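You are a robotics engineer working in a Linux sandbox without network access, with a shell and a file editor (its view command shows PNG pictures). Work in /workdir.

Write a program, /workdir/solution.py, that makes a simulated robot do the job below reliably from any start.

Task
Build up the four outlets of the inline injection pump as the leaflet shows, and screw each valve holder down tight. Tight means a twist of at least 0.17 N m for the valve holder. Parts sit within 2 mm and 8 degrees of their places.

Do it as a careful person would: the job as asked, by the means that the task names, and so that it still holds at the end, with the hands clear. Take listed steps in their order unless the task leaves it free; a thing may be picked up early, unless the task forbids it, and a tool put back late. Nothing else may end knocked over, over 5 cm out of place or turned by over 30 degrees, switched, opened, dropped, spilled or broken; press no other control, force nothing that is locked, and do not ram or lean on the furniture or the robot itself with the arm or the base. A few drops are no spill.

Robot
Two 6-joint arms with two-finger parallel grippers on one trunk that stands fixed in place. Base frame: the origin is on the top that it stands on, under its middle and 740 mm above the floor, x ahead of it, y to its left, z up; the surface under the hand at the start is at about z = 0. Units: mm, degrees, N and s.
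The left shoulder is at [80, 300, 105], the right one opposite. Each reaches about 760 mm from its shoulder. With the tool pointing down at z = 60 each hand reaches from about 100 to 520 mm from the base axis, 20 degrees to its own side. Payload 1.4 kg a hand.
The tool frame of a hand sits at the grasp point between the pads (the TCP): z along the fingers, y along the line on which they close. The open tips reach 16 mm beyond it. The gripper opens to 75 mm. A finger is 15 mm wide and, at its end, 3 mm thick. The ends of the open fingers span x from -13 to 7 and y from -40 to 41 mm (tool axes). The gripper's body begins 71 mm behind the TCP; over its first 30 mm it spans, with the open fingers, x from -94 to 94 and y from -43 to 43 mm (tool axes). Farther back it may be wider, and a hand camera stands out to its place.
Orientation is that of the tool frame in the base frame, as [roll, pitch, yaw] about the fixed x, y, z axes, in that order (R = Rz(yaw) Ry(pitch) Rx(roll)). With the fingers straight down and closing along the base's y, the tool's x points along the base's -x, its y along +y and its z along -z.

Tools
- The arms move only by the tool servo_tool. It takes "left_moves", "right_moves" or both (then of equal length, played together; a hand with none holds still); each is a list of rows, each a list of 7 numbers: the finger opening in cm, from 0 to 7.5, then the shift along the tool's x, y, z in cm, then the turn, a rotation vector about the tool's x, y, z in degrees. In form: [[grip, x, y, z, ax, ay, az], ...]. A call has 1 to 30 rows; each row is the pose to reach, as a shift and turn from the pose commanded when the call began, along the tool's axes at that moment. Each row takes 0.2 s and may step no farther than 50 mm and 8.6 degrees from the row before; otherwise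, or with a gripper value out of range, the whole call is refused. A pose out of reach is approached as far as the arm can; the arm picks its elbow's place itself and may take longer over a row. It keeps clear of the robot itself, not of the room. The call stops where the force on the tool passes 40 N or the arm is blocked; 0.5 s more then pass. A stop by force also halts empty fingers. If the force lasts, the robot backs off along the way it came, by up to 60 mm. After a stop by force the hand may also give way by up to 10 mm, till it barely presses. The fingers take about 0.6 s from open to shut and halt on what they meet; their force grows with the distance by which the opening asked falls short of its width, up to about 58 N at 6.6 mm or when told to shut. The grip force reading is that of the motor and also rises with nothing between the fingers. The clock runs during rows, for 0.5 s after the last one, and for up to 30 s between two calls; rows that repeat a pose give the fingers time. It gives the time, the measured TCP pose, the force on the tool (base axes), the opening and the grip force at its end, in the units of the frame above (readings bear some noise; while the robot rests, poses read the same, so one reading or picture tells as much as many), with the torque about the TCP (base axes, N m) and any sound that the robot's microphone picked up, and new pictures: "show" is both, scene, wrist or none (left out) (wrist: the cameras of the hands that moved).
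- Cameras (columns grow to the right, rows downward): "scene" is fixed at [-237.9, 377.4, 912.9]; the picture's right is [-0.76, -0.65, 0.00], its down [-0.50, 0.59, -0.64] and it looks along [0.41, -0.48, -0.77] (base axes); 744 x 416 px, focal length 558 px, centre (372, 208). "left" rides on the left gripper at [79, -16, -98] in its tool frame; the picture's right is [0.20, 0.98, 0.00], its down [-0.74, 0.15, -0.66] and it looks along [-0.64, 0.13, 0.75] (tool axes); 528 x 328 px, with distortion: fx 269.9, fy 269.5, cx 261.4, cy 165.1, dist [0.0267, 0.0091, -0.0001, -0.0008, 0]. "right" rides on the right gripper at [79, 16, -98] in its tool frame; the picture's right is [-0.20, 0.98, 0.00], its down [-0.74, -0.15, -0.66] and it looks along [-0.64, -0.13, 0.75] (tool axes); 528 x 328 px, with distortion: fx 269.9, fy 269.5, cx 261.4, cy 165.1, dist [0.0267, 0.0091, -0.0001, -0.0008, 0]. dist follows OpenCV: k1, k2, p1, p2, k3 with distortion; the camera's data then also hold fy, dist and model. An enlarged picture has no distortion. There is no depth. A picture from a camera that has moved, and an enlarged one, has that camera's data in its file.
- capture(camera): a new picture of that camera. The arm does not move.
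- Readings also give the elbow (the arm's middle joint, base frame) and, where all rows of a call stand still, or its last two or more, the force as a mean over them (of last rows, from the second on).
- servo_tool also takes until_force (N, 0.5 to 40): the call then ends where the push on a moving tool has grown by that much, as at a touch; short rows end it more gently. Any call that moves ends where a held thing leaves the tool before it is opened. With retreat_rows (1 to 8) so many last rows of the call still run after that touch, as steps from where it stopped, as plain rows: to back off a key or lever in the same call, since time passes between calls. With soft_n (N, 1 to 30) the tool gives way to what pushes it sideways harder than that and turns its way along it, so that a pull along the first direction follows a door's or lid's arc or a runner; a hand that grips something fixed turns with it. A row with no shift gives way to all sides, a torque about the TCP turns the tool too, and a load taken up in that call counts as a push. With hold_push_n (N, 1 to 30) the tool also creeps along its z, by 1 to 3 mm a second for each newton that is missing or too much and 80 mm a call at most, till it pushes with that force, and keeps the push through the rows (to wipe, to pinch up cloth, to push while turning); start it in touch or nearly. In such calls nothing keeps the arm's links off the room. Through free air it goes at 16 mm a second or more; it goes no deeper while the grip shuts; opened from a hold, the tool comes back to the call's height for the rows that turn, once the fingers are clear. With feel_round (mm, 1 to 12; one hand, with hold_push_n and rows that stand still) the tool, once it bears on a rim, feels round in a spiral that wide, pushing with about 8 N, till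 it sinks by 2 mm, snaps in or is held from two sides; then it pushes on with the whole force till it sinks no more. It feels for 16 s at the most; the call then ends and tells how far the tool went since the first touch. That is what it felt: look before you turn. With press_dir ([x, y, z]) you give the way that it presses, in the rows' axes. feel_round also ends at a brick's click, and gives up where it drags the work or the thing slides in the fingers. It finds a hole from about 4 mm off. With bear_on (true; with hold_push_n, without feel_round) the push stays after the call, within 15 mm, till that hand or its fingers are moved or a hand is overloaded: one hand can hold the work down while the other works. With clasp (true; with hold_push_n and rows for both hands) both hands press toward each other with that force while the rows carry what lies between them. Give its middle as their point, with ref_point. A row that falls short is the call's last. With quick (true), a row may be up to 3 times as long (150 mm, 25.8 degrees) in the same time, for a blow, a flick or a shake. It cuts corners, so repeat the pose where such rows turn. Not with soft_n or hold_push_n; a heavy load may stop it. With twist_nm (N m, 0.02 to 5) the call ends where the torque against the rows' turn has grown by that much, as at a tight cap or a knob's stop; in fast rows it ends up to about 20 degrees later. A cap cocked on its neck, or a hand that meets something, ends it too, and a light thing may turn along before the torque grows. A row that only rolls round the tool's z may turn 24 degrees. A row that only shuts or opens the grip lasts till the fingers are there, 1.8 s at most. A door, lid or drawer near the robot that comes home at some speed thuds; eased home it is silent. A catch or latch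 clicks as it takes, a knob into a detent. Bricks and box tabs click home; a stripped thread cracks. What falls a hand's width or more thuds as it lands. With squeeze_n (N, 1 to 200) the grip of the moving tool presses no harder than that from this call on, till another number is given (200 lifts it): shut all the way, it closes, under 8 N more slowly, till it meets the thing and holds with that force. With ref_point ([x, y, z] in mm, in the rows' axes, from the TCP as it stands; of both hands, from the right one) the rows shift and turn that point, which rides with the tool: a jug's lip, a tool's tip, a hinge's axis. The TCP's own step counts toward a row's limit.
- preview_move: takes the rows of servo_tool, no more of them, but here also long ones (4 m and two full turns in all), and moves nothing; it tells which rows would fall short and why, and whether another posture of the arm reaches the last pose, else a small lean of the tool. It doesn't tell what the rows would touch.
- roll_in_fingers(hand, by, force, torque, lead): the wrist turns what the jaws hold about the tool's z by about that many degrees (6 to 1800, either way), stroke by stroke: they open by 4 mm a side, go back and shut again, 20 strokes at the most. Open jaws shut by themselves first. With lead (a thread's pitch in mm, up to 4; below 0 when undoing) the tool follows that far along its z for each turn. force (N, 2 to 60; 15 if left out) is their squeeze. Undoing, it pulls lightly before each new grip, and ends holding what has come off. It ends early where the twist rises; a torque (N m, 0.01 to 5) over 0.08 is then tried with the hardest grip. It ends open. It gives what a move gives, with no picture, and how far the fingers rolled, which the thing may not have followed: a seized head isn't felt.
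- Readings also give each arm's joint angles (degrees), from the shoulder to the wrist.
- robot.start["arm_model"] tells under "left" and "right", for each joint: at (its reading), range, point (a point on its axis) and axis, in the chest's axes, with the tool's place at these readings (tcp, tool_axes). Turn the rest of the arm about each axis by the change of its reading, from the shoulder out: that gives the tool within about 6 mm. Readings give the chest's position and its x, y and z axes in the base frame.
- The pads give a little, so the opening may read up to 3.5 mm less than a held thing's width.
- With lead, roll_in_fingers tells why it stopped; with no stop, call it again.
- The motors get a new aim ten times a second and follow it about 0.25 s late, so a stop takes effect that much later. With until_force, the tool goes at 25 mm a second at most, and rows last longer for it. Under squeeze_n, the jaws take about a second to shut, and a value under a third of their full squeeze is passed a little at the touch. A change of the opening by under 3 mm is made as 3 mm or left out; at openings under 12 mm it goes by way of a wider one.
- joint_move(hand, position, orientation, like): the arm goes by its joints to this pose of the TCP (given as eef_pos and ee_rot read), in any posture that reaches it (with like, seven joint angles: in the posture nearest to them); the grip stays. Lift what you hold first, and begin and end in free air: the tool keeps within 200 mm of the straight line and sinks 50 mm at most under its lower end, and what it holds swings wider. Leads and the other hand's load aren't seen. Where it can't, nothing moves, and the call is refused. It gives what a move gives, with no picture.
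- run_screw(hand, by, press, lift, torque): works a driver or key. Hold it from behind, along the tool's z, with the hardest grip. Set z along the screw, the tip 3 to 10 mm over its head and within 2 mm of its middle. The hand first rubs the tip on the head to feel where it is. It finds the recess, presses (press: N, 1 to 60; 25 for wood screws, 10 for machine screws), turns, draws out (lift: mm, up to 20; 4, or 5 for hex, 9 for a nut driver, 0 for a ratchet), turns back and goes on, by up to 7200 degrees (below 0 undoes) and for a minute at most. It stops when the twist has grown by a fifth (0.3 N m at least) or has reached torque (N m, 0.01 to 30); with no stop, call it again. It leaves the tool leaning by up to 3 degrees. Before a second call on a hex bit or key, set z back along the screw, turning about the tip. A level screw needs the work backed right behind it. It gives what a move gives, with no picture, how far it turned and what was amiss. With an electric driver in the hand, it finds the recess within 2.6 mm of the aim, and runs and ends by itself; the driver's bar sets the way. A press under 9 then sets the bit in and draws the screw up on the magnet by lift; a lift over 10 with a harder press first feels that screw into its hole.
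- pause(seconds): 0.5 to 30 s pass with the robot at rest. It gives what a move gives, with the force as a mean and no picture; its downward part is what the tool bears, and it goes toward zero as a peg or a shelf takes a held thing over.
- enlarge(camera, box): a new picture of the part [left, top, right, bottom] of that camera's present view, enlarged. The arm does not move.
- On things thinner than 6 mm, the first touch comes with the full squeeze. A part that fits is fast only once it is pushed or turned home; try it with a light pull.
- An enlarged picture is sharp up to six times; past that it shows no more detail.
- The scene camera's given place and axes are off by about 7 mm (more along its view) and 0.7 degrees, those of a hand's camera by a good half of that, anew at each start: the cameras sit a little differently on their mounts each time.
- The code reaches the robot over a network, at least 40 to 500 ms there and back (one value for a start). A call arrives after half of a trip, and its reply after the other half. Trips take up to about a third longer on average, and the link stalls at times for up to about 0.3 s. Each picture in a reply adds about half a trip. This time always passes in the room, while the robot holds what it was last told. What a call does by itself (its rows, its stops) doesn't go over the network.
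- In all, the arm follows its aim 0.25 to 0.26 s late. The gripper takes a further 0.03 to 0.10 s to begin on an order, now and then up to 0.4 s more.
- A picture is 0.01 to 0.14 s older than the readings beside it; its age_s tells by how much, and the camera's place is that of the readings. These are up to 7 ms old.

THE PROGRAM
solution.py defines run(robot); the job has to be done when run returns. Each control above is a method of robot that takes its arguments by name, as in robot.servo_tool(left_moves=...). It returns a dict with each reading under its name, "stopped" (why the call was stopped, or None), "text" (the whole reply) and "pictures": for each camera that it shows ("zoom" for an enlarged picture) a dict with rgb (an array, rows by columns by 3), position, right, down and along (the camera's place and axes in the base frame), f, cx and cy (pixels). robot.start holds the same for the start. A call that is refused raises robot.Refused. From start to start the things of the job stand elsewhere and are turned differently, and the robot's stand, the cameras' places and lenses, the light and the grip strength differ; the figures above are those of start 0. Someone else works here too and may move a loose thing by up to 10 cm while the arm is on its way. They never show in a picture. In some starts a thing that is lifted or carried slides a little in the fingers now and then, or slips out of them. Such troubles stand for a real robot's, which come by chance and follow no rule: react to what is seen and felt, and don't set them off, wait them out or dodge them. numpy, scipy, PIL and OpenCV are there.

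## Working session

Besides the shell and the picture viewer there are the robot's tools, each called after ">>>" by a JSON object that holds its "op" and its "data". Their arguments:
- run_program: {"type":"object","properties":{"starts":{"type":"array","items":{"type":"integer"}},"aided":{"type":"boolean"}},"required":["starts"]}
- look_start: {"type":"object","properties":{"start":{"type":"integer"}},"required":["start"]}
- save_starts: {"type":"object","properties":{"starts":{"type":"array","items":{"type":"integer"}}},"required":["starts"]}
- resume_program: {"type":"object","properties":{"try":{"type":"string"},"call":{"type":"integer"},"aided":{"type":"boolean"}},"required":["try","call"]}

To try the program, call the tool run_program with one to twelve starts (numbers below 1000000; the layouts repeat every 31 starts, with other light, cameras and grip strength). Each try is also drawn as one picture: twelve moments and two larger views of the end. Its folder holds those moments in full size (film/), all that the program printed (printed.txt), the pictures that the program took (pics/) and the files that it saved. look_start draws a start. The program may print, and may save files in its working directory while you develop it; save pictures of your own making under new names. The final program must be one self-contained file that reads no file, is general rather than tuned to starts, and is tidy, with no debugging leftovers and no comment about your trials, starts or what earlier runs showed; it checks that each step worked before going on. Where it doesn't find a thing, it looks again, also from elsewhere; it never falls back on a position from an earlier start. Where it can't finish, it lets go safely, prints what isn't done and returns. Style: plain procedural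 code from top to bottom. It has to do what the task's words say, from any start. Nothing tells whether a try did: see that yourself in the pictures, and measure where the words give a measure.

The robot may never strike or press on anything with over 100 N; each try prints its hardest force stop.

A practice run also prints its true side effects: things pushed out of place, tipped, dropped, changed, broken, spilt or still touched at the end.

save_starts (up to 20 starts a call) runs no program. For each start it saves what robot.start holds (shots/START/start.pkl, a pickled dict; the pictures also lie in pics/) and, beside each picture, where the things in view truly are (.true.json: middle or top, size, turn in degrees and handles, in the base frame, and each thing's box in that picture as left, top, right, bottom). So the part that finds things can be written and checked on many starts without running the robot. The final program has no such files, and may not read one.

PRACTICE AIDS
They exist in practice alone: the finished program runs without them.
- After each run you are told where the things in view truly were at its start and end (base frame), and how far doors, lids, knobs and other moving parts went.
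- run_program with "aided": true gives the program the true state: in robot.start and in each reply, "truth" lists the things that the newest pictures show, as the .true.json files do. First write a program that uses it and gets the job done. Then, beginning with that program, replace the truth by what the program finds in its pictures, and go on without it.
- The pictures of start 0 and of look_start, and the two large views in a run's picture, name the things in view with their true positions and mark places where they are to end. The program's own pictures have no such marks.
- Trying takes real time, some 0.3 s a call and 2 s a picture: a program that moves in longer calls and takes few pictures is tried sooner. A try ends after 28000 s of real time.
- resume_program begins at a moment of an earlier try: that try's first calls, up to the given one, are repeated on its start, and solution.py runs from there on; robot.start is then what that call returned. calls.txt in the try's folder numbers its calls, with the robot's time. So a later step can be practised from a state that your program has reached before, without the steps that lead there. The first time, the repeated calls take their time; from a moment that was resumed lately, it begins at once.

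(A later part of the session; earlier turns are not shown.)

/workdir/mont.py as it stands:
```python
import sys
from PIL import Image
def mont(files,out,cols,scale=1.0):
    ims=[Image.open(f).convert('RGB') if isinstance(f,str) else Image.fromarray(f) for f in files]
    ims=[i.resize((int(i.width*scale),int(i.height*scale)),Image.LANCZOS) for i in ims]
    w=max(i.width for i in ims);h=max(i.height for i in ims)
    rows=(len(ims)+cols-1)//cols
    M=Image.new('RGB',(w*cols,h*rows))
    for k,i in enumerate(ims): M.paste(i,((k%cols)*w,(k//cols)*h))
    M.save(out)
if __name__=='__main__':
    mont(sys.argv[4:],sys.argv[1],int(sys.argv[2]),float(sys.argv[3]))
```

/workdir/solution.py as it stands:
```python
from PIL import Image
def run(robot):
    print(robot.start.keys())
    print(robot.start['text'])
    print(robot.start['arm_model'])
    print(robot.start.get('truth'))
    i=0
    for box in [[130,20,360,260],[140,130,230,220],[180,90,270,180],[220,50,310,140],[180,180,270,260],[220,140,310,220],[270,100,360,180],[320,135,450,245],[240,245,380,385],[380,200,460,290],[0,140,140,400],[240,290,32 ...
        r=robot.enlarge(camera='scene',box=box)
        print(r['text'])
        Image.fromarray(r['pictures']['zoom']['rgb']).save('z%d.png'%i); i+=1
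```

```bash
cd /workdir; cat > kin.py <<'E'
import numpy as np
from scipy.spatial.transform import Rotation as Rot
def rv(v): return Rot.from_rotvec(v).as_matrix()
def pose(R,p):
    T=np.eye(4);T[:3,:3]=R;T[:3,3]=p;return T
J=[0,1,3,4,5,6]
def fk(m,q,chest=np.array([0,0,105.])):
    T=np.eye(4)
    for k,j in enumerate(J):
        a=np.array(m['axis'][j],float);a/=np.linalg.norm(a);p=np.array(m['point'][j])
        R=rv(a*np.radians(q[k]-m['at'][j]))
        T=T@pose(R,p-R@p)
    U,_,V=np.linalg.svd(np.array(m['tool_axes']).T)
    T=T@pose(U@V,m['tcp'])
    T[:3,3]+=chest
    return T
def err(T,G): return np.r_[G[:3,3]-T[:3,3],Rot.from_matrix(G[:3,:3]@T[:3,:3].T).as_rotvec()*200]
def ik(m,G,q0=None):
    from scipy.optimize import least_squares
    lo=np.array([m['range'][j][0] for j in J]);hi=np.array([m['range'][j][1] for j in J])
    if q0 is None: q0=np.array([m['at'][j] for j in J])
    r=least_squares(lambda q:err(fk(m,q),G),np.clip(q0,lo+.1,hi-.1),bounds=(lo,hi))
    return r.x,np.linalg.norm(r.fun)
def down(p,yaw,tilt=0):
    R=rv([0,0,np.radians(yaw)])@rv([0,-np.radians(tilt),0])@np.diag([-1.,1,-1])
    return pose(R,p)
E
python3 -c "
from kin import *
import pickle
m=pickle.load(open('shots/0/start.pkl','rb'))['arm_model']['right']
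for tilt in [-10,0,10,20,30,40]:
  for z in [25,60,120,170,220]:
    ok=[r for r in range(40,720,10) if ik(m,down([60+r,-300,z],0,tilt))[1]<0.5]
    print(tilt,z,ok[0] if ok else None,ok[-1] if ok else None)
"

```

```text
-10 25 40 410
-10 60 40 380
-10 120 70 300
-10 170 None None
-10 220 None None
0 25 40 460
0 60 40 440
0 120 60 390
0 170 150 290
0 220 None None
10 25 40 500
10 60 40 490
10 120 50 450
10 170 100 400
10 220 None None
20 25 40 550
20 60 40 530
20 120 50 510
20 170 80 470
20 220 140 410
30 25 50 590
30 60 40 580
30 120 40 550
30 170 60 520
30 220 100 480
40 25 100 640
40 60 80 630
40 120 40 600
40 170 50 570
40 220 70 540
```

```bash
cd /workdir; cat > topview.py <<'E'
import pickle,numpy as np,cv2
from mont import mont
ims=[]
for s in range(16):
    p=pickle.load(open(f'shots/{s}/start.pkl','rb'))['pictures']['scene']
    xs=np.arange(650,-100,-2.);ys=np.arange(400,-800,-2.)
    X,Y=np.meshgrid(xs,ys,indexing='ij')
    P=np.stack([X,Y,np.zeros_like(X)+0],-1)-p['position']
    z=P@p['along'];u=P@p['right']/z*p['f']+p['cx'];v=P@p['down']/z*p['f']+p['cy']
    im=cv2.remap(p['rgb'],u.astype('f4'),v.astype('f4'),cv2.INTER_LINEAR).copy()
    for y in (-300,300): cv2.circle(im,(int((400-y)/2),int((650-60)/2)),225,(255,0,255),1)
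    cv2.putText(im,str(s),(5,20),0,0.7,(255,255,0),2)
    ims.append(im)
mont(ims,'/tmp/m1.png',4,0.85)
E
python3 topview.py
```

```text
(no output)
```

View /tmp/m1.png

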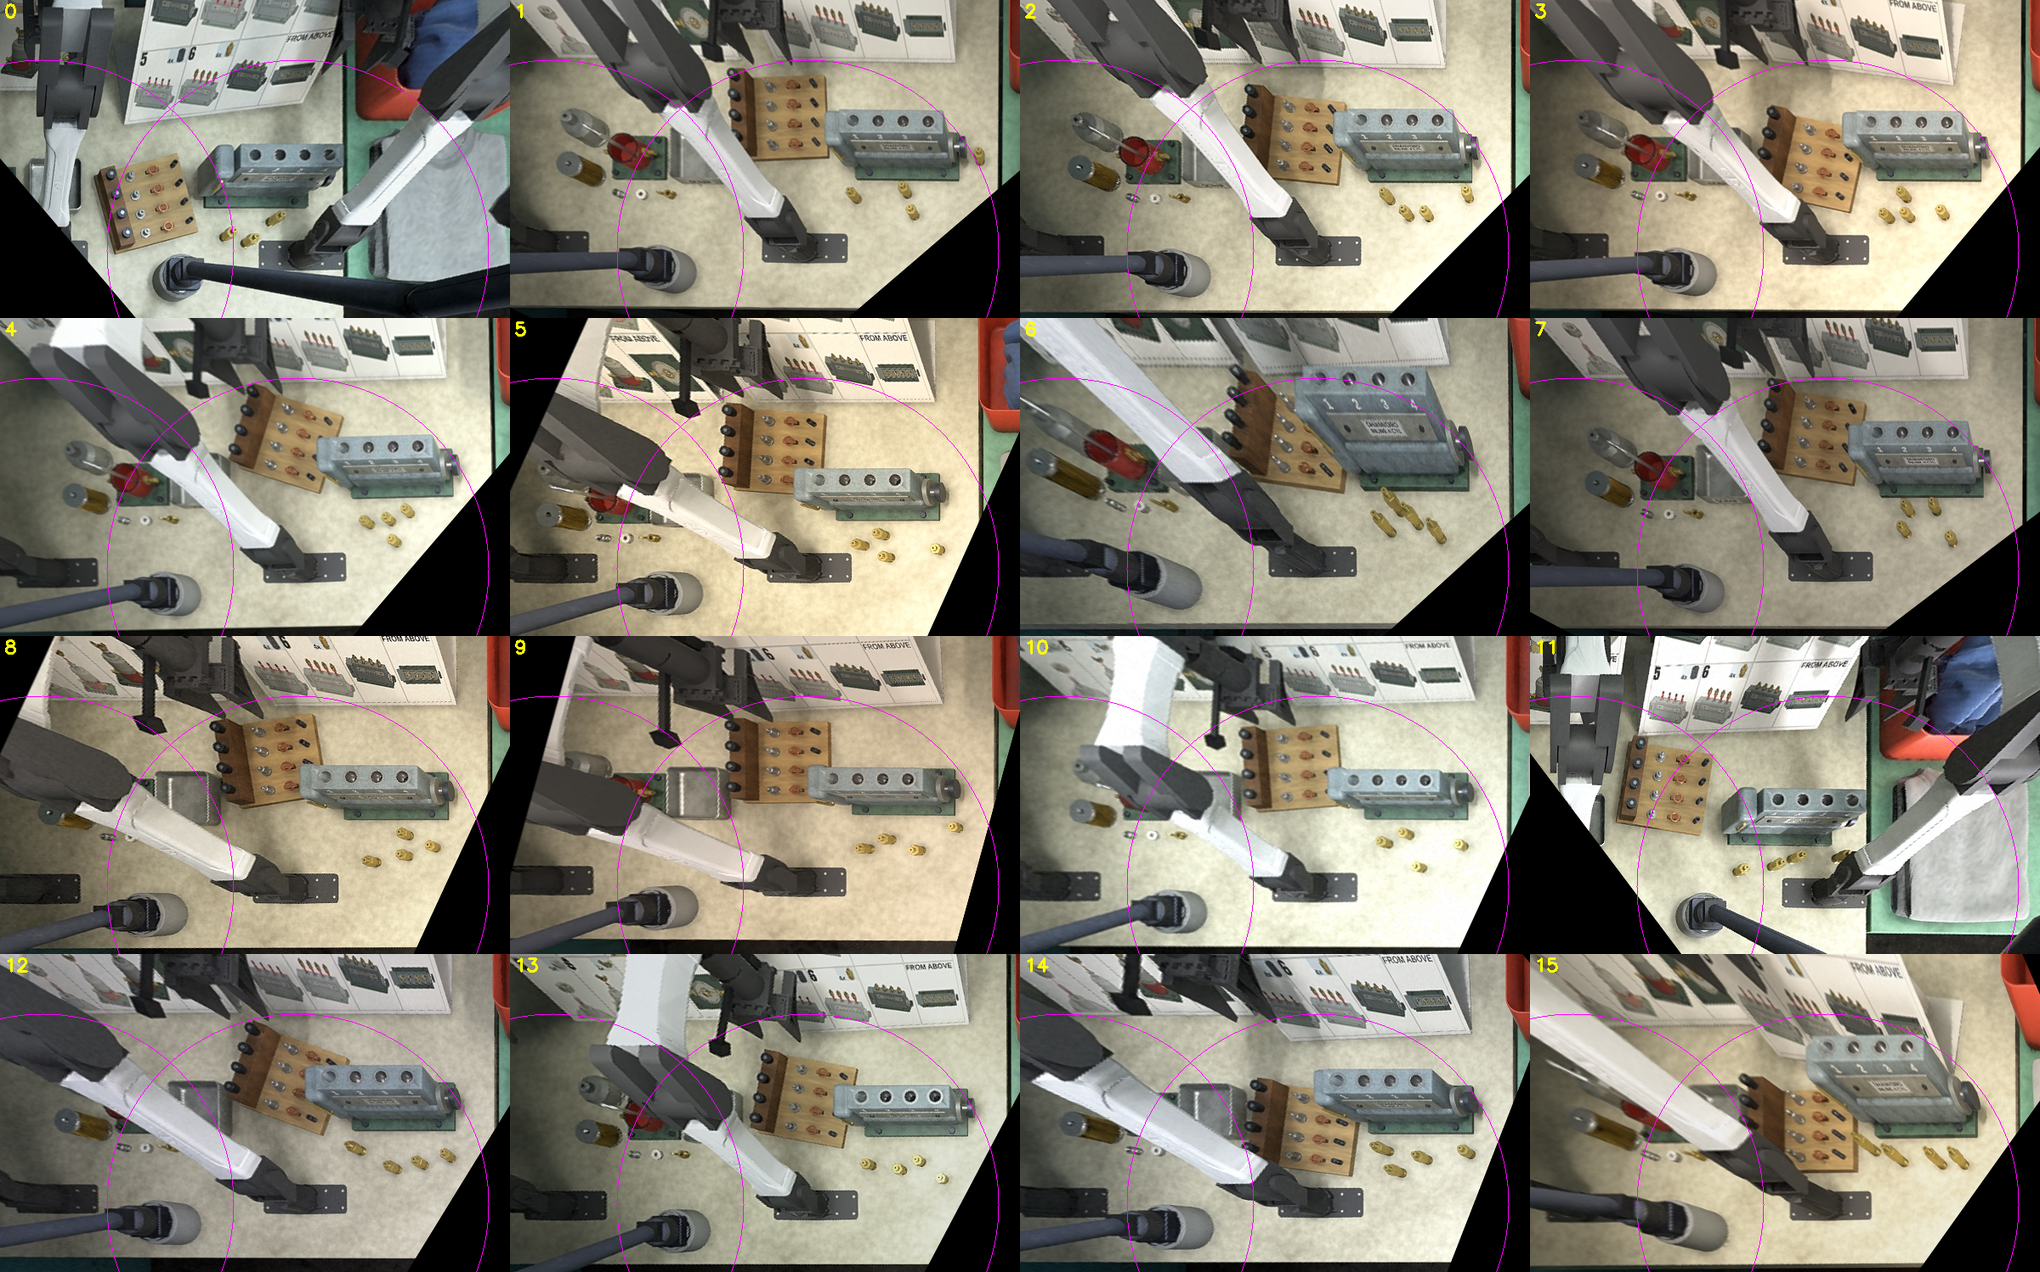

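```bash
cd /workdir; cat > base.py <<'E'
import numpy as np, pickle, cv2
from scipy.spatial.transform import Rotation as Rot
def rv(v): return Rot.from_rotvec(v).as_matrix()
def pose(R,p):
    T=np.eye(4);T[:3,:3]=R;T[:3,3]=p;return T
def down(p,yaw,tilt=0):
    R=rv([0,0,np.radians(yaw)])@rv([0,-np.radians(tilt),0])@np.diag([-1.,1,-1])
    return pose(R,p)
def read(r,h='right'): return pose(Rot.from_euler('xyz',r[h+'_ee_rot'],degrees=True).as_matrix(),r[h+'_eef_pos'])
LOG=[]
S={}
def log(tag,r,**k):
    S['last']=r
    d={x:r[x] for x in r if x not in('pictures','arm_model')}
    d['tag']=tag;d['cmd']=S['cmd'].copy();d.update(k)
    d['pictures']=r.get('pictures',{})
    LOG.append(d)
def dump():
    for d in LOG:
        for c,p in d['pictures'].items():
            if 'rgb' in p:
                p=dict(p);p['png']=cv2.imencode('.png',p.pop('rgb'))[1];d['pictures']={**d['pictures'],c:p}
    pickle.dump(LOG,open('log.pkl','wb'))
def go(robot,G,grip,tag='',step=25,astep=6,hold=2,h='right',**k):
    C=S['cmd'];D=np.linalg.inv(C)@G
    w=np.degrees(Rot.from_matrix(D[:3,:3]).as_rotvec());t=D[:3,3]
    n=int(max(1,np.ceil(np.linalg.norm(t)/step),np.ceil(np.linalg.norm(w)/astep)))
    n=min(n,30-hold)
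    rows=[[grip/10,*(t/10*min(1,(i+1)/n)),*(w*min(1,(i+1)/n))] for i in range(n+hold)]
    r=robot.servo_tool(**{h+'_moves':[[float(v) for v in x] for x in rows]},**k)
    S['cmd']=G.copy();log(tag,r)
    return r
def show(tag,r,h='right'):
    T=read(r,h);C=S['cmd']
    print(tag,'t',r['clock'],'pos',r[h+'_eef_pos'],'err',np.round(T[:3,3]-C[:3,3],1),np.round(np.degrees(Rot.from_matrix(T[:3,:3]@C[:3,:3].T).as_rotvec()),1),'F',r[h+'_force'],'w',r[h+'_width'],r['stopped'] or '')
E
cat > e1.py <<'E'
def run(robot):
    st=robot.start
    S['cmd']=read(st);log('start',st)
    G=down([330,-300,190],0,25)
    r=go(robot,G,75);show('up',r);print(r['text'])
    G=down([300,-330,150],0,10)
    r=robot.joint_move(hand='right',position=list(G[:3,3]),orientation=list(Rot.from_matrix(G[:3,:3]).as_euler('xyz',degrees=True)))
    S['cmd']=G;log('jm',r);show('jm',r);print(r['text'])
    for ax in range(3):
        for d in [.5,.5,.5,.5,1,1,1,2,2,-.5,-.5,-.5,-.5,-1,-1,-1,-2,-2]:
            G=G.copy();G[ax,3]+=d
            r=go(robot,G,75,'small');show('ax%d %.1f'%(ax,d),r)
    views=[([330,-280,130],0,5),([380,-280,90],0,0),([330,-230,110],20,0),([330,-330,110],-25,0),([300,-260,120],35,5),([300,-400,180],-10,20),
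      ([270,-480,170],-30,15),([270,-530,170],-10,15),([270,-580,160],-45,15),([250,-540,180],-60,20),([240,-520,170],-85,15),([290,-540,160],10,15),([200,-520,160],-20,5),([150,-500,130],-50,0)]
    for p,yaw,tilt in views:
        r=go(robot,down(p,yaw,tilt),75,'view',show='wrist');show('view',r)
    dump()
E
cat base.py e1.py > solution.py
```

```text
(no output)
```

>>> {"op": "run_program", "data": {"starts": [1]}}

```text
start 1: the program ran to its end; ended at 109 s after 70 calls; force stops 0; side effects: none; picture: runs/003_start1/film.png
truly, at the start (base frame, mm): pump barrel middle [289.0, -177.0, 36.0], turned -87.0 degrees; delivery valve middle [292.0, -233.0, 23.0], turned -87.0 degrees; copper washer middle [294.0, -285.0, 21.0], turned -87.0 degrees; valve spring middle [297.0, -335.0, 22.0], turned -87.0 degrees; pump barrel middle [334.0, -175.0, 36.0], turned -87.0 degrees; delivery valve middle [337.0, -231.0, 23.0], turned -87.0 degrees; copper washer middle [339.0, -283.0, 21.0], turned -87.0 degrees; valve spring middle [342.0, -333.0, 22.0], turned -87.0 degrees; pump barrel middle [379.0, -173.0, 36.0], turned -87.0 degrees; delivery valve middle [382.0, -229.0, 23.0], turned -87.0 degrees; copper washer middle [384.0, -280.0, 21.0], turned -87.0 degrees; valve spring middle [387.0, -330.0, 22.0], turned -87.0 degrees; pump barrel middle [424.0, -170.0, 36.0], turned -87.0 degrees; delivery valve middle [427.0, -226.0, 23.0], turned -87.0 degrees; copper washer middle [429.0, -278.0, 21.0], turned -87.0 degrees; valve spring middle [432.0, -328.0, 22.0], turned -87.0 degrees
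truly, at the end (base frame, mm): pump barrel middle [289.0, -177.0, 36.0], turned -87.0 degrees; delivery valve middle [292.0, -233.0, 23.0], turned -87.0 degrees; copper washer middle [294.0, -285.0, 21.0], turned -87.0 degrees; valve spring middle [297.0, -335.0, 22.0], turned -87.0 degrees; delivery valve middle [337.0, -231.0, 23.0], turned -87.0 degrees; copper washer middle [339.0, -283.0, 21.0], turned -87.0 degrees; valve spring middle [342.0, -333.0, 22.0], turned -87.0 degrees; valve holder middle [175.0, -421.0, 24.0], turned -111.0 degrees; valve holder middle [138.0, -556.0, 24.0], turned -122.0 degrees; valve holder middle [189.0, -538.0, 24.0], turned -95.0 degrees; valve holder middle [268.0, -708.0, 24.0], turned -113.0 degrees; filter lid middle [325.0, 190.0, 29.0], turned -90.0 degrees; yellow filter element middle [225.0, 190.0, 25.0], turned -90.0 degrees; element spring middle [180.0, 125.0, 8.0], turned -90.0 degrees; fuel filter leaflet middle [594.0, 60.0, 133.0], turned -90.0 degrees; nylon sealing washer middle [180.0, 75.0, 4.0], turned -90.0 degrees
rr [ 0.3 -1.   0.3] [-0.2 -0.3 -0.1] F [-0.3, -0.5, -0.1] w 75.0 
ax2 -0.5 t 64.2 pos [300.1, -330.7, 158.9] err [ 0.1 -0.7  0.4] [-0.2 -0.3 -0. ] F [-1.0, 0.0, 0.9] w 75.0 
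ax2 -0.5 t 65.5 pos [300.0, -330.7, 158.9] err [ 0.  -0.7  0.9] [-0.2 -0.2 -0. ] F [-0.1, -0.3, 0.5] w 75.0 
ax2 -0.5 t 66.8 pos [299.9, -331.1, 158.9] err [-0.1 -1.1  1.4] [-0.2 -0.2 -0.1] F [0.0, -0.2, 0.7] w 75.0 
ax2 -0.5 t 68.1 pos [299.9, -330.7, 157.6] err [-0.1 -0.7  0.6] [-0.2 -0.  -0. ] F [-0.7, 0.3, -0.7] w 75.0 
ax2 -1.0 t 69.5 pos [299.6, -330.1, 156.0] err [-0.4 -0.1  0. ] [-0.1  0.1 -0. ] F [0.9, 0.3, 0.3] w 75.0 
ax2 -1.0 t 70.8 pos [299.3, -330.3, 155.4] err [-0.7 -0.3  0.4] [-0.1  0.1 -0. ] F [0.5, 0.2, 1.0] w 75.0 
ax2 -1.0 t 72.2 pos [299.2, -329.9, 154.4] err [-0.8  0.1  0.4] [-0.1  0.2  0.1] F [1.2, -0.9, 0.8] w 75.0 
ax2 -2.0 t 73.5 pos [299.2, -329.9, 152.3] err [-0.8  0.1  0.3] [-0.1  0.2  0.1] F [0.9, -0.2, 0.0] w 75.0 
ax2 -2.0 t 74.8 pos [299.3, -330.0, 149.8] err [-0.7  0.  -0.2] [-0.1  0.2  0.1] F [0.3, 0.3, 1.1] w 75.0 
view t 76.5 pos [329.3, -280.3, 130.9] err [-0.7 -0.3  0.9] [0.3 0.  0.2] F [-1.3, -0.3, -0.4] w 75.0 
view t 78.3 pos [378.7, -279.9, 90.9] err [-1.3  0.1  0.9] [-0.1 -0.1 -0.1] F [-2.8, -0.3, -0.1] w 75.0 
view t 80.3 pos [330.6, -228.1, 109.6] err [ 0.6  1.9 -0.4] [ 0.1  0.  -0.2] F [1.4, 0.3, -0.2] w 75.0 
view t 83.1 pos [330.3, -330.7, 110.1] err [ 0.3 -0.7  0.1] [-0.1  0.   0.4] F [-0.8, -0.4, -0.3] w 75.0 
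view t 86.5 pos [299.7, -259.6, 120.3] err [-0.3  0.4  0.3] [-0.3  0.2 -0.3] F [1.5, 0.6, 0.1] w 75.0 
view t 89.3 pos [298.8, -400.3, 180.1] err [-1.2 -0.3  0.1] [-0.2  0.4  0.2] F [-1.0, 0.1, -0.6] w 75.0 
view t 91.3 pos [270.6, -480.8, 170.5] err [ 0.6 -0.8  0.5] [-0.2 -0.1  0.4] F [-1.2, -0.4, -1.2] w 75.0 
view t 93.3 pos [270.1, -531.0, 171.3] err [ 0.1 -1.   1.3] [-0.   0.  -0.2] F [-0.1, 1.4, 0.1] w 75.0 
view t 95.8 pos [270.1, -579.1, 159.9] err [ 0.1  0.9 -0.1] [ 0.3 -0.1  0.5] F [0.0, 1.2, -1.6] w 75.0 
view t 97.6 pos [250.4, -539.4, 179.3] err [ 0.4  0.6 -0.7] [ 0.1 -0.   0.2] F [0.8, -1.6, 0.4] w 75.0 
view t 99.8 pos [241.0, -520.9, 169.4] err [ 1.  -0.9 -0.6] [-0.3 -0.2  0.6] F [0.1, -1.0, 0.5] w 75.0 
view t 104.2 pos [289.7, -541.1, 159.8] err [-0.3 -1.1 -0.2] [ 0.   0.  -0.2] F [-1.3, 1.4, -1.0] w 75.0 
view t 106.6 pos [201.0, -521.1, 158.9] err [ 1.  -1.1 -1.1] [-0.1 -0.2  0.5] F [1.2, -0.7, 0.9] w 75.0 
view t 109.0 pos [150.5, -499.3, 129.9] err [ 0.5  0.7 -0.1] [ 0.3 -0.2  0.6] F [0.6, 0.1, 0.7] w 75.0
```

```bash
cd /workdir; sed -n 1,58p runs/003_start1/printed.txt | cut -c1-130; python3 -c "
import glob
from mont import mont
mont(sorted(glob.glob('runs/003_start1/pics/*right.png'))[1:],'/tmp/m1.png',4,1)"
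```

```text
up t 2.0 pos [329.9, -299.8, 188.9] err [-0.1  0.2 -1.1] [ 0.1  0.3 -0.3] F [0.4, 0.1, 1.7] w 75.0 
clock: 2.0
left_eef_pos: [398.7, 296.9, 131.6]
left_ee_rot: [-179.7, 0.3, -179.8]
left_force: [-0.1, -0.4, 0.2]
left_mean force: [0.13, -0.37, 0.13]
left_moment: [0.03, 0.02, 0.0]
left_width: 75.0
left_grip_force: 0.1
left_joint angles: [0.3, 24.8, 0.0, 72.7, 82.2, 89.7, 0.5]
left_elbow: [191.2, 298.8, 345.0]
right_eef_pos: [329.9, -299.8, 188.9]
right_ee_rot: [179.9, 24.7, 179.7]
right_force: [0.4, 0.1, 1.7]
right_mean force: [0.52, 0.16, 1.06]
right_moment: [0.02, -0.01, -0.05]
right_width: 75.0
right_grip_force: 0.0
right_joint angles: [0.0, -12.0, 0.0, 101.5, 65.8, 90.0, 0.3]
right_elbow: [25.2, -299.9, 363.0]
right joints allow a turn about the tool's z of: [120.0, -120.0]
chest position: [0.0, -0.1, 105.0]
chest axes: [[1.0, 0.0, 0.0], [0.0, 1.0, 0.0], [0.0, 0.0, 1.0]]
jm t 3.0 pos [301.2, -330.5, 151.0] err [ 1.2 -0.5  1. ] [-0.2 -0.5 -0.3] F [0.3, 0.5, -0.4] w 75.0 
clock: 3.0
left_eef_pos: [398.7, 296.9, 131.6]
left_ee_rot: [-179.7, 0.3, -179.8]
left_force: [0.2, -0.5, -0.4]
left_moment: [0.0, -0.03, 0.0]
left_width: 75.0
left_grip_force: 0.1
left_joint angles: [0.3, 24.8, 0.0, 72.7, 82.2, 89.7, 0.5]
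left_elbow: [191.2, 298.8, 345.0]
right_eef_pos: [301.2, -330.5, 151.0]
right_ee_rot: [-179.8, 10.5, 179.7]
right_force: [0.3, 0.5, -0.4]
right_moment: [0.02, -0.01, -0.03]
right_width: 75.0
right_grip_force: 0.1
right_joint angles: [-6.7, -6.2, 0.0, 103.6, 72.1, 89.0, -6.4]
right_elbow: [51.9, -299.0, 368.1]
chest position: [0.0, -0.1, 105.0]
chest axes: [[1.0, 0.0, 0.0], [0.0, 1.0, 0.0], [0.0, 0.0, 1.0]]
ax0 0.5 t 4.5 pos [301.1, -330.4, 150.9] err [ 0.6 -0.4  0.9] [-0.2 -0.5 -0.3] F [0.1, 0.5, -0.2] w 75.0 
ax0 0.5 t 5.8 pos [301.1, -330.4, 150.9] err [ 0.1 -0.4  0.9] [-0.2 -0.5 -0.3] F [-0.2, -0.4, -0.6] w 75.0 
ax0 0.5 t 7.2 pos [301.0, -330.0, 150.7] err [-0.5  0.   0.7] [-0.2 -0.3 -0.2] F [-1.0, -0.6, 0.0] w 75.0 
ax0 0.5 t 8.5 pos [302.4, -330.4, 150.4] err [ 0.4 -0.4  0.4] [-0.2 -0.2 -0.2] F [-0.3, -0.3, -0.8] w 75.0 
ax0 1.0 t 9.8 pos [302.5, -330.4, 150.5] err [-0.5 -0.4  0.5] [-0.2 -0.3 -0.2] F [-0.2, 0.3, -0.2] w 75.0 
ax0 1.0 t 11.2 pos [303.2, -330.6, 150.4] err [-0.8 -0.6  0.4] [-0.2 -0.2 -0.2] F [-0.4, 0.6, -0.7] w 75.0 
ax0 1.0 t 12.5 pos [304.0, -330.3, 149.9] err [-1.  -0.3 -0.1] [-0.2 -0.1 -0.1] F [-1.4, 0.5, -0.8] w 75.0 
ax0 2.0 t 13.8 pos [306.5, -330.4, 150.7] err [-0.5 -0.4  0.7] [-0.2 -0.2 -0.1] F [0.0, -0.3, 0.5] w 75.0 
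ax0 2.0 t 15.1 pos [308.2, -330.5, 150.6] err [-0.8 -0.5  0.6] [-0.2 -0.1 -0. ] F [-1.2, 0.1, -1.9] w 75.0 
ax0 -0.5 t 16.4 pos [308.2, -330.4, 150.7] err [-0.3 -0.4  0.7] [-0.2 -0.1 -0. ] F [-1.3, -0.3, -0.8] w 75.0 
ax0 -0.5 t 17.8 pos [308.0, -330.4, 150.7] err [ 0.  -0.4  0.7] [-0.2 -0.1 -0. ] F [1.0, -0.3, 0.9] w 75.0 
ax0 -0.5 t 19.1 pos [308.0, -330.4, 150.6] err [ 0.5 -0.4  0.6] [-0.2 -0.1 -0. ] F [0.3, -0.3, 0.7] w 75.0 
ax0 -0.5 t 20.4 pos [306.9, -331.1, 150.2] err [-0.1 -1.1  0.2] [-0.2  0.  -0.1] F [0.3, 0.2, 0.9] w 75.0 
ax0 -1.0 t 21.7 pos [306.6, -330.6, 149.9] err [ 0.6 -0.6 -0.1] [-0.2 -0.  -0. ] F [0.7, 0.5, -0.1] w 75.0 
ax0 -1.0 t 23.1 pos [305.2, -330.4, 149.6] err [ 0.2 -0.4 -0.4] [-0.2 -0.  -0. ] F [0.9, 0.2, 0.6] w 75.0 
```

View /tmp/m1.png

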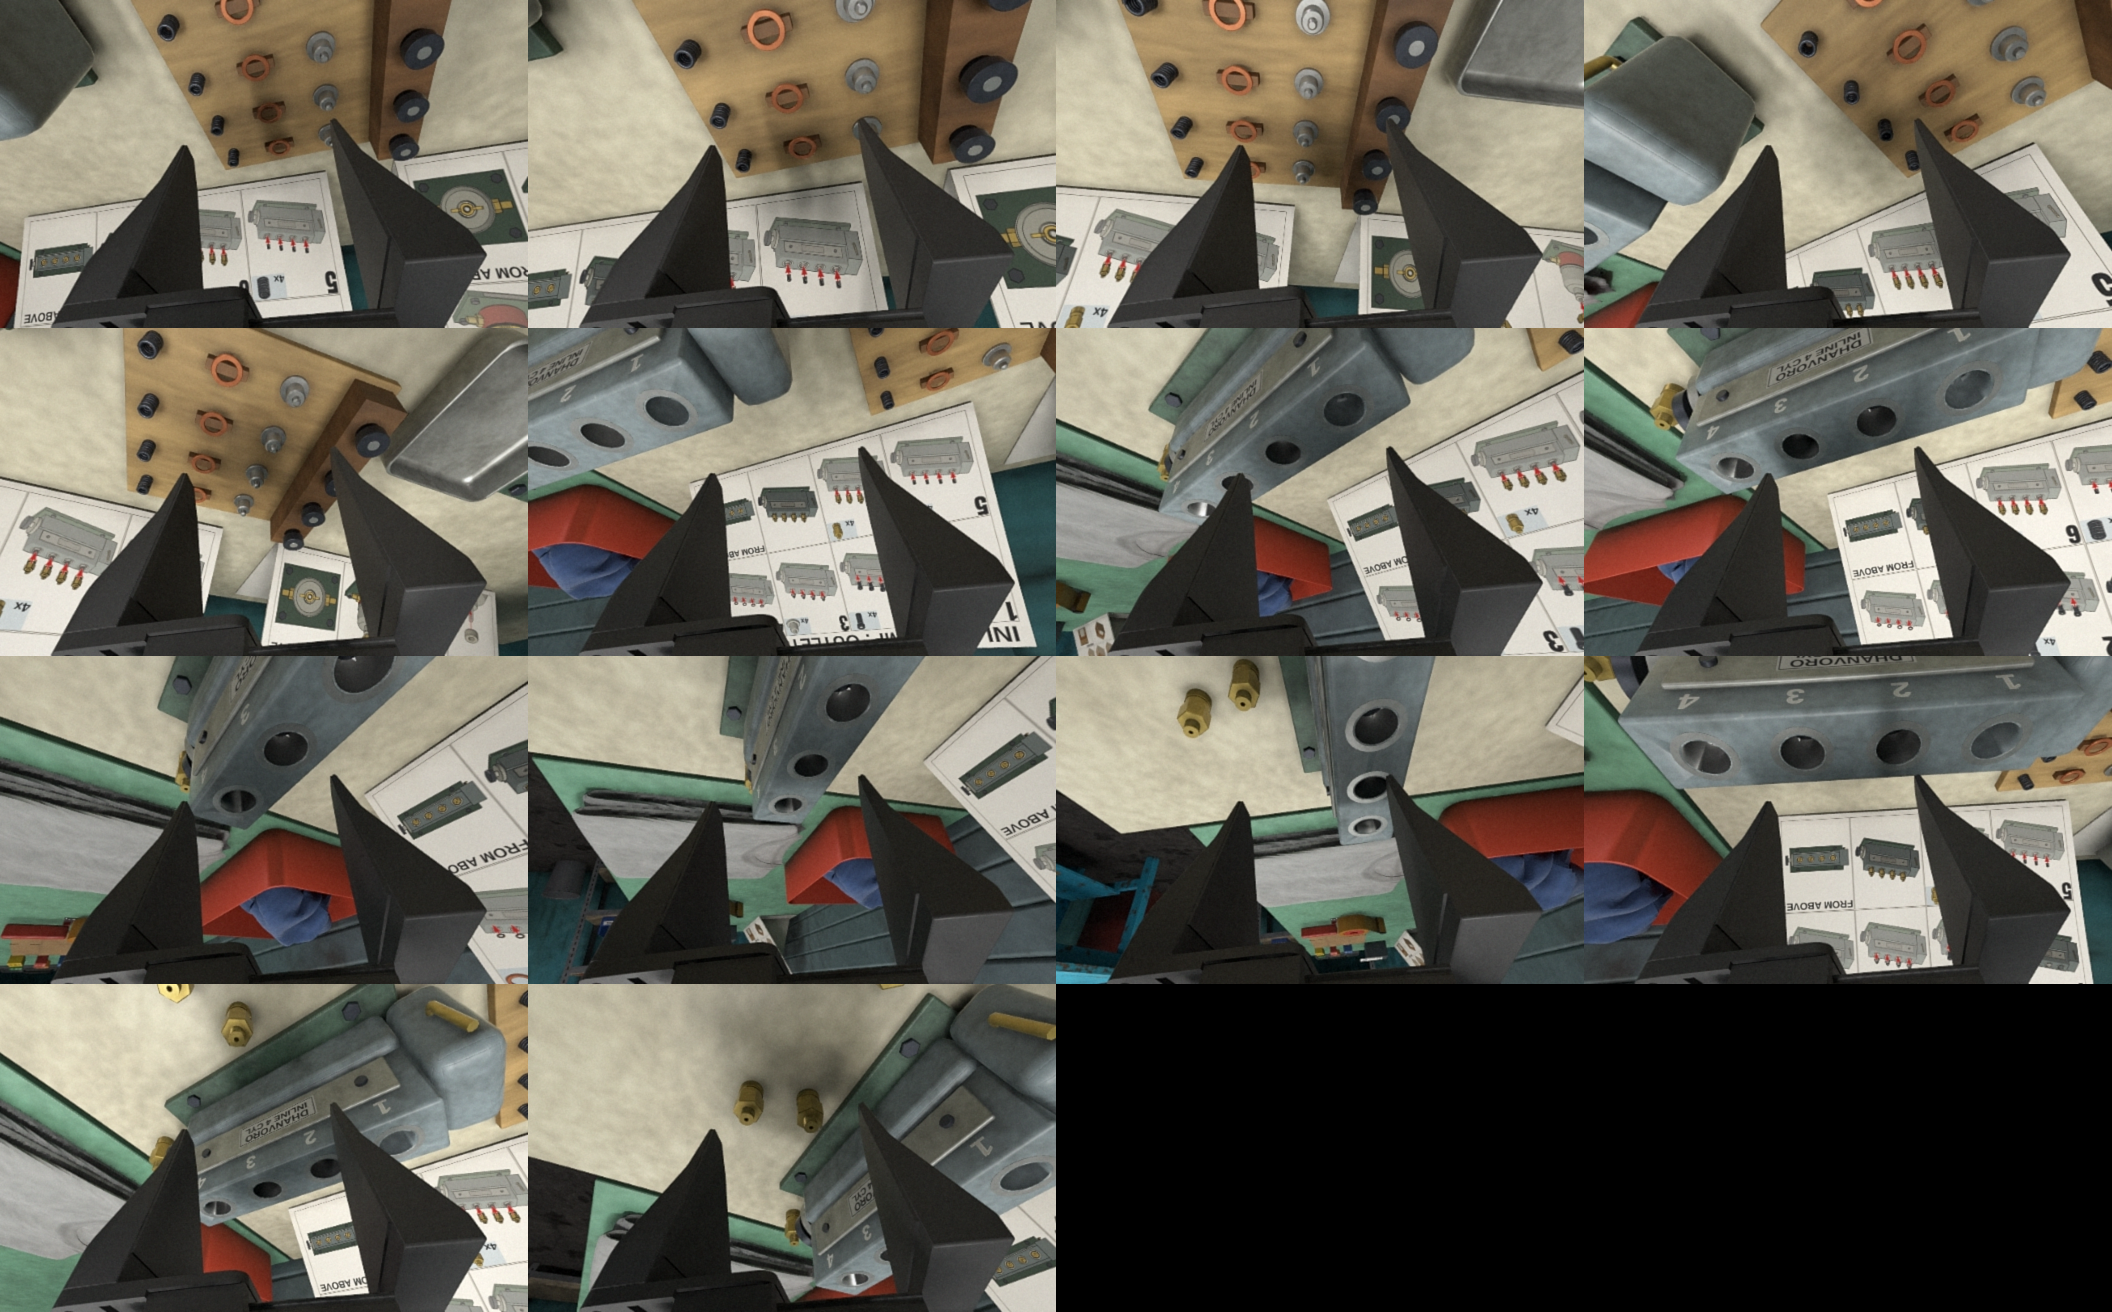

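```bash
cd /workdir; cat > ld.py <<'E'
import pickle,cv2,numpy as np,glob
def load(run):
    f=glob.glob(f'/workdir/runs/{run}*/log.pkl')[0]
    L=pickle.load(open(f,'rb'))
    for d in L:
        for c,p in d.get('pictures',{}).items():
            if 'png' in p: p['rgb']=cv2.imdecode(p['png'],1)
    return L
def camT(p):
    T=np.eye(4);U,_,V=np.linalg.svd(np.c_[p['right'],p['down'],p['along']]);T[:3,:3]=U@V;T[:3,3]=p['position'];return T
def Kd(p): return np.array([[p['f'],0,p['cx']],[0,p.get('fy',p['f']),p['cy']],[0,0,1.]]),np.array(p.get('dist',np.zeros(5)),float)
E
python3 - <<'E'
from ld import *
from scipy.spatial.transform import Rotation as Rot
L=[d for d in load('003') if d['tag']=='view']
obs={6:[(287,81),(227,124),(181,156),(146,183)],7:[(386,60),(292,92),(216,118),(151,140)],11:[(412,85),(314,91),(218,96),(123,101)],12:[(396,159),(327,183),(267,205),(216,224)],5:[(139,82),(74,106),(22,128)]}
for b in range(4):
    A=np.zeros((3,3));B=np.zeros(3);rs=[]
    for v,o in obs.items():
        if b>=len(o):continue
        p=L[v]['pictures']['right'];T=camT(p);K,D=Kd(p)
        x=cv2.undistortPoints(np.array([[o[b]]],float),K,D)[0,0];d=T[:3,:3]@np.r_[x,1];d/=np.linalg.norm(d)
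        M=np.eye(3)-np.outer(d,d);A+=M;B+=M@T[:3,3];rs.append((M,T[:3,3]))
    X=np.linalg.solve(A,B);print(b,X.round(1),[round(np.linalg.norm(M@(X-c)),1) for M,c in rs])
# tray PnP
W=[(339,-283,22),(384,-280,22),(429,-278,22),(342,-333,31),(387,-330,31),(432,-328,31),(297,-335,31),(334,-175,59),(379,-173,59),(424,-170,59),(294,-285,22)]
for v,px in {0:[(255,67),(267,111),(278,146),(197,89),(218,130),(233,162),(166,31),(426,53),(413,109),(405,150),(237,9)],2:[(182,79),(187,131),None,(107,77),(124,131),(138,171),(84,7),(362,49),(338,118),(321,170),(174,13)]}.items():
    p=L[v]['pictures']['right'];T=camT(p);K,D=Kd(p)
    k=[i for i in range(len(W)) if px[i] and not(v==2 and i>6 and i<10)]
    Ti=np.linalg.inv(T)
    ok,r,t=cv2.solvePnP(np.array(W,float)[k],np.array([px[i] for i in k],float),K,D,Rot.from_matrix(Ti[:3,:3]).as_rotvec(),Ti[:3,3].copy(),True)
    R=Rot.from_rotvec(r.ravel()).as_matrix().T;c=-R@t.ravel()
    print(v,(c-T[:3,3]).round(1),np.degrees(Rot.from_matrix(R@T[:3,:3].T).as_rotvec()).round(2))
E
```

```text
0 [ 278.6 -462.8  125.9] [np.float64(2.2), np.float64(0.5), np.float64(2.7), np.float64(0.6), np.float64(1.6)]
1 [ 279.3 -511.7  125. ] [np.float64(1.6), np.float64(1.0), np.float64(2.7), np.float64(1.0), np.float64(1.4)]
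2 [ 280.9 -561.7  123.8] [np.float64(2.4), np.float64(0.9), np.float64(2.4), np.float64(0.6), np.float64(1.8)]
3 [ 278.2 -608.6  127.7] [np.float64(0.0), np.float64(0.5), np.float64(2.3), np.float64(2.1)]
0 [-11.7   0.   -2.3] [ 0.37 -3.03 -0.4 ]
2 [-7.6 11.9  6.8] [-2.48 -0.59 -0.32]
```

```bash
cd /workdir; cat >> base.py <<'E'
def camT(p):
    U,_,V=np.linalg.svd(np.c_[p['right'],p['down'],p['along']]);return pose(U@V,p['position'])
CAM=pose(np.array([[-0.2068,0.9783,0.0],[-0.7364,-0.1591,-0.6576],[-0.6442,-0.1322,0.7534]]).T,[79,16,-98])
def zoom_at(robot,X,z,tag='zoom',cam='right',corr=None):
    C=read(S['last'],cam)@CAM
    x=np.linalg.inv(C)@np.r_[X,1];u=261.4+270*x[0]/x[2];v=165.1+270*x[1]/x[2]
    if corr is not None: u+=corr[0];v+=corr[1]
    w=528/z/2;h=328/z/2
    u=np.clip(u,w,528-w);v=np.clip(v,h,328-h)
    r=robot.enlarge(camera=cam,box=[float(u-w),float(v-h),float(u+w),float(v+h)])
    LOG.append(dict(tag=tag,pictures=r['pictures'],text=r['text'],keys=list(r.keys())))
    return r
E
cat > e2.py <<'E'
def run(robot):
    st=robot.start
    S['cmd']=read(st);log('start',st)
    r=go(robot,down([330,-300,170],0,15),75)
    for X,dz,yaw,tilt in [([334,-175,59],25,20,10),([337,-231,23],40,0,10),([339,-283,22],40,0,0),([342,-333,22],40,0,10)]:
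        r=go(robot,down([X[0],X[1],130],yaw,tilt),75)
        r=go(robot,down([X[0]+12,X[1],X[2]+dz],yaw,tilt),75,'view',show='wrist')
        r=zoom_at(robot,X,3)
        r=go(robot,down([X[0],X[1],130],yaw,tilt),75)
    print({k:v for k,v in r.items() if k!='pictures'}.keys())
    r=go(robot,down([300,-350,180],0,15),75)
    for X in [[279,-463,122],[279,-511,122],[279,-560,122],[279,-608,122]]:
        r=go(robot,down([X[0]+10,X[1],155],-20,12),75,'view',show='wrist')
        r=zoom_at(robot,X,3)
    r=go(robot,down([200,-560,180],-60,15),75)
    r=go(robot,down([138,-566,75],-70,10),75,'view',show='wrist')
    r=zoom_at(robot,[138,-556,24],2.5)
    r=go(robot,down([110,-520,70],-80,35),75,'view',show='wrist')
    r=zoom_at(robot,[138,-556,24],2.5)
    print(r['text'],{k:v for k,v in r['pictures']['zoom'].items() if k!='rgb'})
    r=go(robot,down([150,-520,190],-60,20),75,'view',show='wrist')
    for box in [[370,200,550,380],[380,210,460,280],[440,250,530,330],[340,270,440,380],[470,290,570,390]]:
        r=robot.enlarge(camera='scene',box=box);LOG.append(dict(tag='sz',pictures=r['pictures']))
    dump()
E
cat base.py e2.py > solution.py
```

```text
(no output)
```

>>> {"op": "run_program", "data": {"starts": [1]}}

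```text
start 1: the program ran to its end; ended at 47 s after 37 calls; force stops 0; side effects: none; picture: runs/004_start1/film.png
truly, at the start (base frame, mm): pump barrel middle [289.0, -177.0, 36.0], turned -87.0 degrees; delivery valve middle [292.0, -233.0, 23.0], turned -87.0 degrees; copper washer middle [294.0, -285.0, 21.0], turned -87.0 degrees; valve spring middle [297.0, -335.0, 22.0], turned -87.0 degrees; pump barrel middle [334.0, -175.0, 36.0], turned -87.0 degrees; delivery valve middle [337.0, -231.0, 23.0], turned -87.0 degrees; copper washer middle [339.0, -283.0, 21.0], turned -87.0 degrees; valve spring middle [342.0, -333.0, 22.0], turned -87.0 degrees; pump barrel middle [379.0, -173.0, 36.0], turned -87.0 degrees; delivery valve middle [382.0, -229.0, 23.0], turned -87.0 degrees; copper washer middle [384.0, -280.0, 21.0], turned -87.0 degrees; valve spring middle [387.0, -330.0, 22.0], turned -87.0 degrees; pump barrel middle [424.0, -170.0, 36.0], turned -87.0 degrees; delivery valve middle [427.0, -226.0, 23.0], turned -87.0 degrees; copper washer middle [429.0, -278.0, 21.0], turned -87.0 degrees; valve spring middle [432.0, -328.0, 22.0], turned -87.0 degrees
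truly, at the end (base frame, mm): pump barrel middle [289.0, -177.0, 36.0], turned -87.0 degrees; delivery valve middle [292.0, -233.0, 23.0], turned -87.0 degrees; copper washer middle [294.0, -285.0, 21.0], turned -87.0 degrees; delivery valve middle [337.0, -231.0, 23.0], turned -87.0 degrees; copper washer middle [339.0, -283.0, 21.0], turned -87.0 degrees; valve holder middle [175.0, -421.0, 24.0], turned -111.0 degrees; valve holder middle [138.0, -556.0, 24.0], turned -122.0 degrees; valve holder middle [189.0, -538.0, 24.0], turned -95.0 degrees; valve holder middle [268.0, -708.0, 24.0], turned -113.0 degrees; yellow filter element middle [225.0, 190.0, 25.0], turned -90.0 degrees; fuel filter leaflet middle [594.0, 60.0, 133.0], turned -90.0 degrees; parts board middle [360.0, -252.0, 22.0], turned -87.0 degrees; scrap tray middle [265.0, -70.0, 15.0], turned -90.0 degrees
dict_keys(['stopped', 'text', 'clock', 'left_eef_pos', 'left_ee_rot', 'left_force', 'left_mean force', 'left_moment', 'left_width', 'left_grip_force', 'left_joint angles', 'left_elbow', 'right_eef_pos', 'right_ee_rot', 'right_force', 'right_mean force', 'right_moment', 'right_width', 'right_grip_force', 'right_joint angles', 'right_elbow', "right joints allow a turn about the tool's z of", 'chest position', 'chest axes'])
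2.51 times; it has an f, cx and cy of its own {'position': array([ 104.6, -397.6,  104.6]), 'right': array([0.9937, 0.0093, 0.1114]), 'down': array([-0.1052, -0.2584,  0.9603]), 'along': array([ 0.0377, -0.9659, -0.2558]), 'f': 678.4, 'cx': 175.4, 'cy': 319.4, 'age_s': 0.019}
```

```bash
cd /workdir; python3 -c "
from ld import *
from mont import mont
L=load('004')
mont([d['pictures']['zoom']['rgb'] for d in L if d['tag']=='zoom'],'/tmp/m1.png',3,1.25)
mont([d['pictures']['zoom']['rgb'] for d in L if d['tag']=='sz'][:5],'/tmp/m2.png',3,0.9)
print([d['pictures']['zoom']['rgb'].shape for d in L if 'zoom' in d['pictures']])"
```

```text
[(328, 528, 3), (328, 528, 3), (328, 528, 3), (328, 528, 3), (328, 528, 3), (328, 528, 3), (328, 528, 3), (328, 528, 3), (328, 528, 3), (328, 528, 3), (416, 744, 3), (416, 744, 3), (416, 744, 3), (416, 744, 3), (416, 744, 3)]
```

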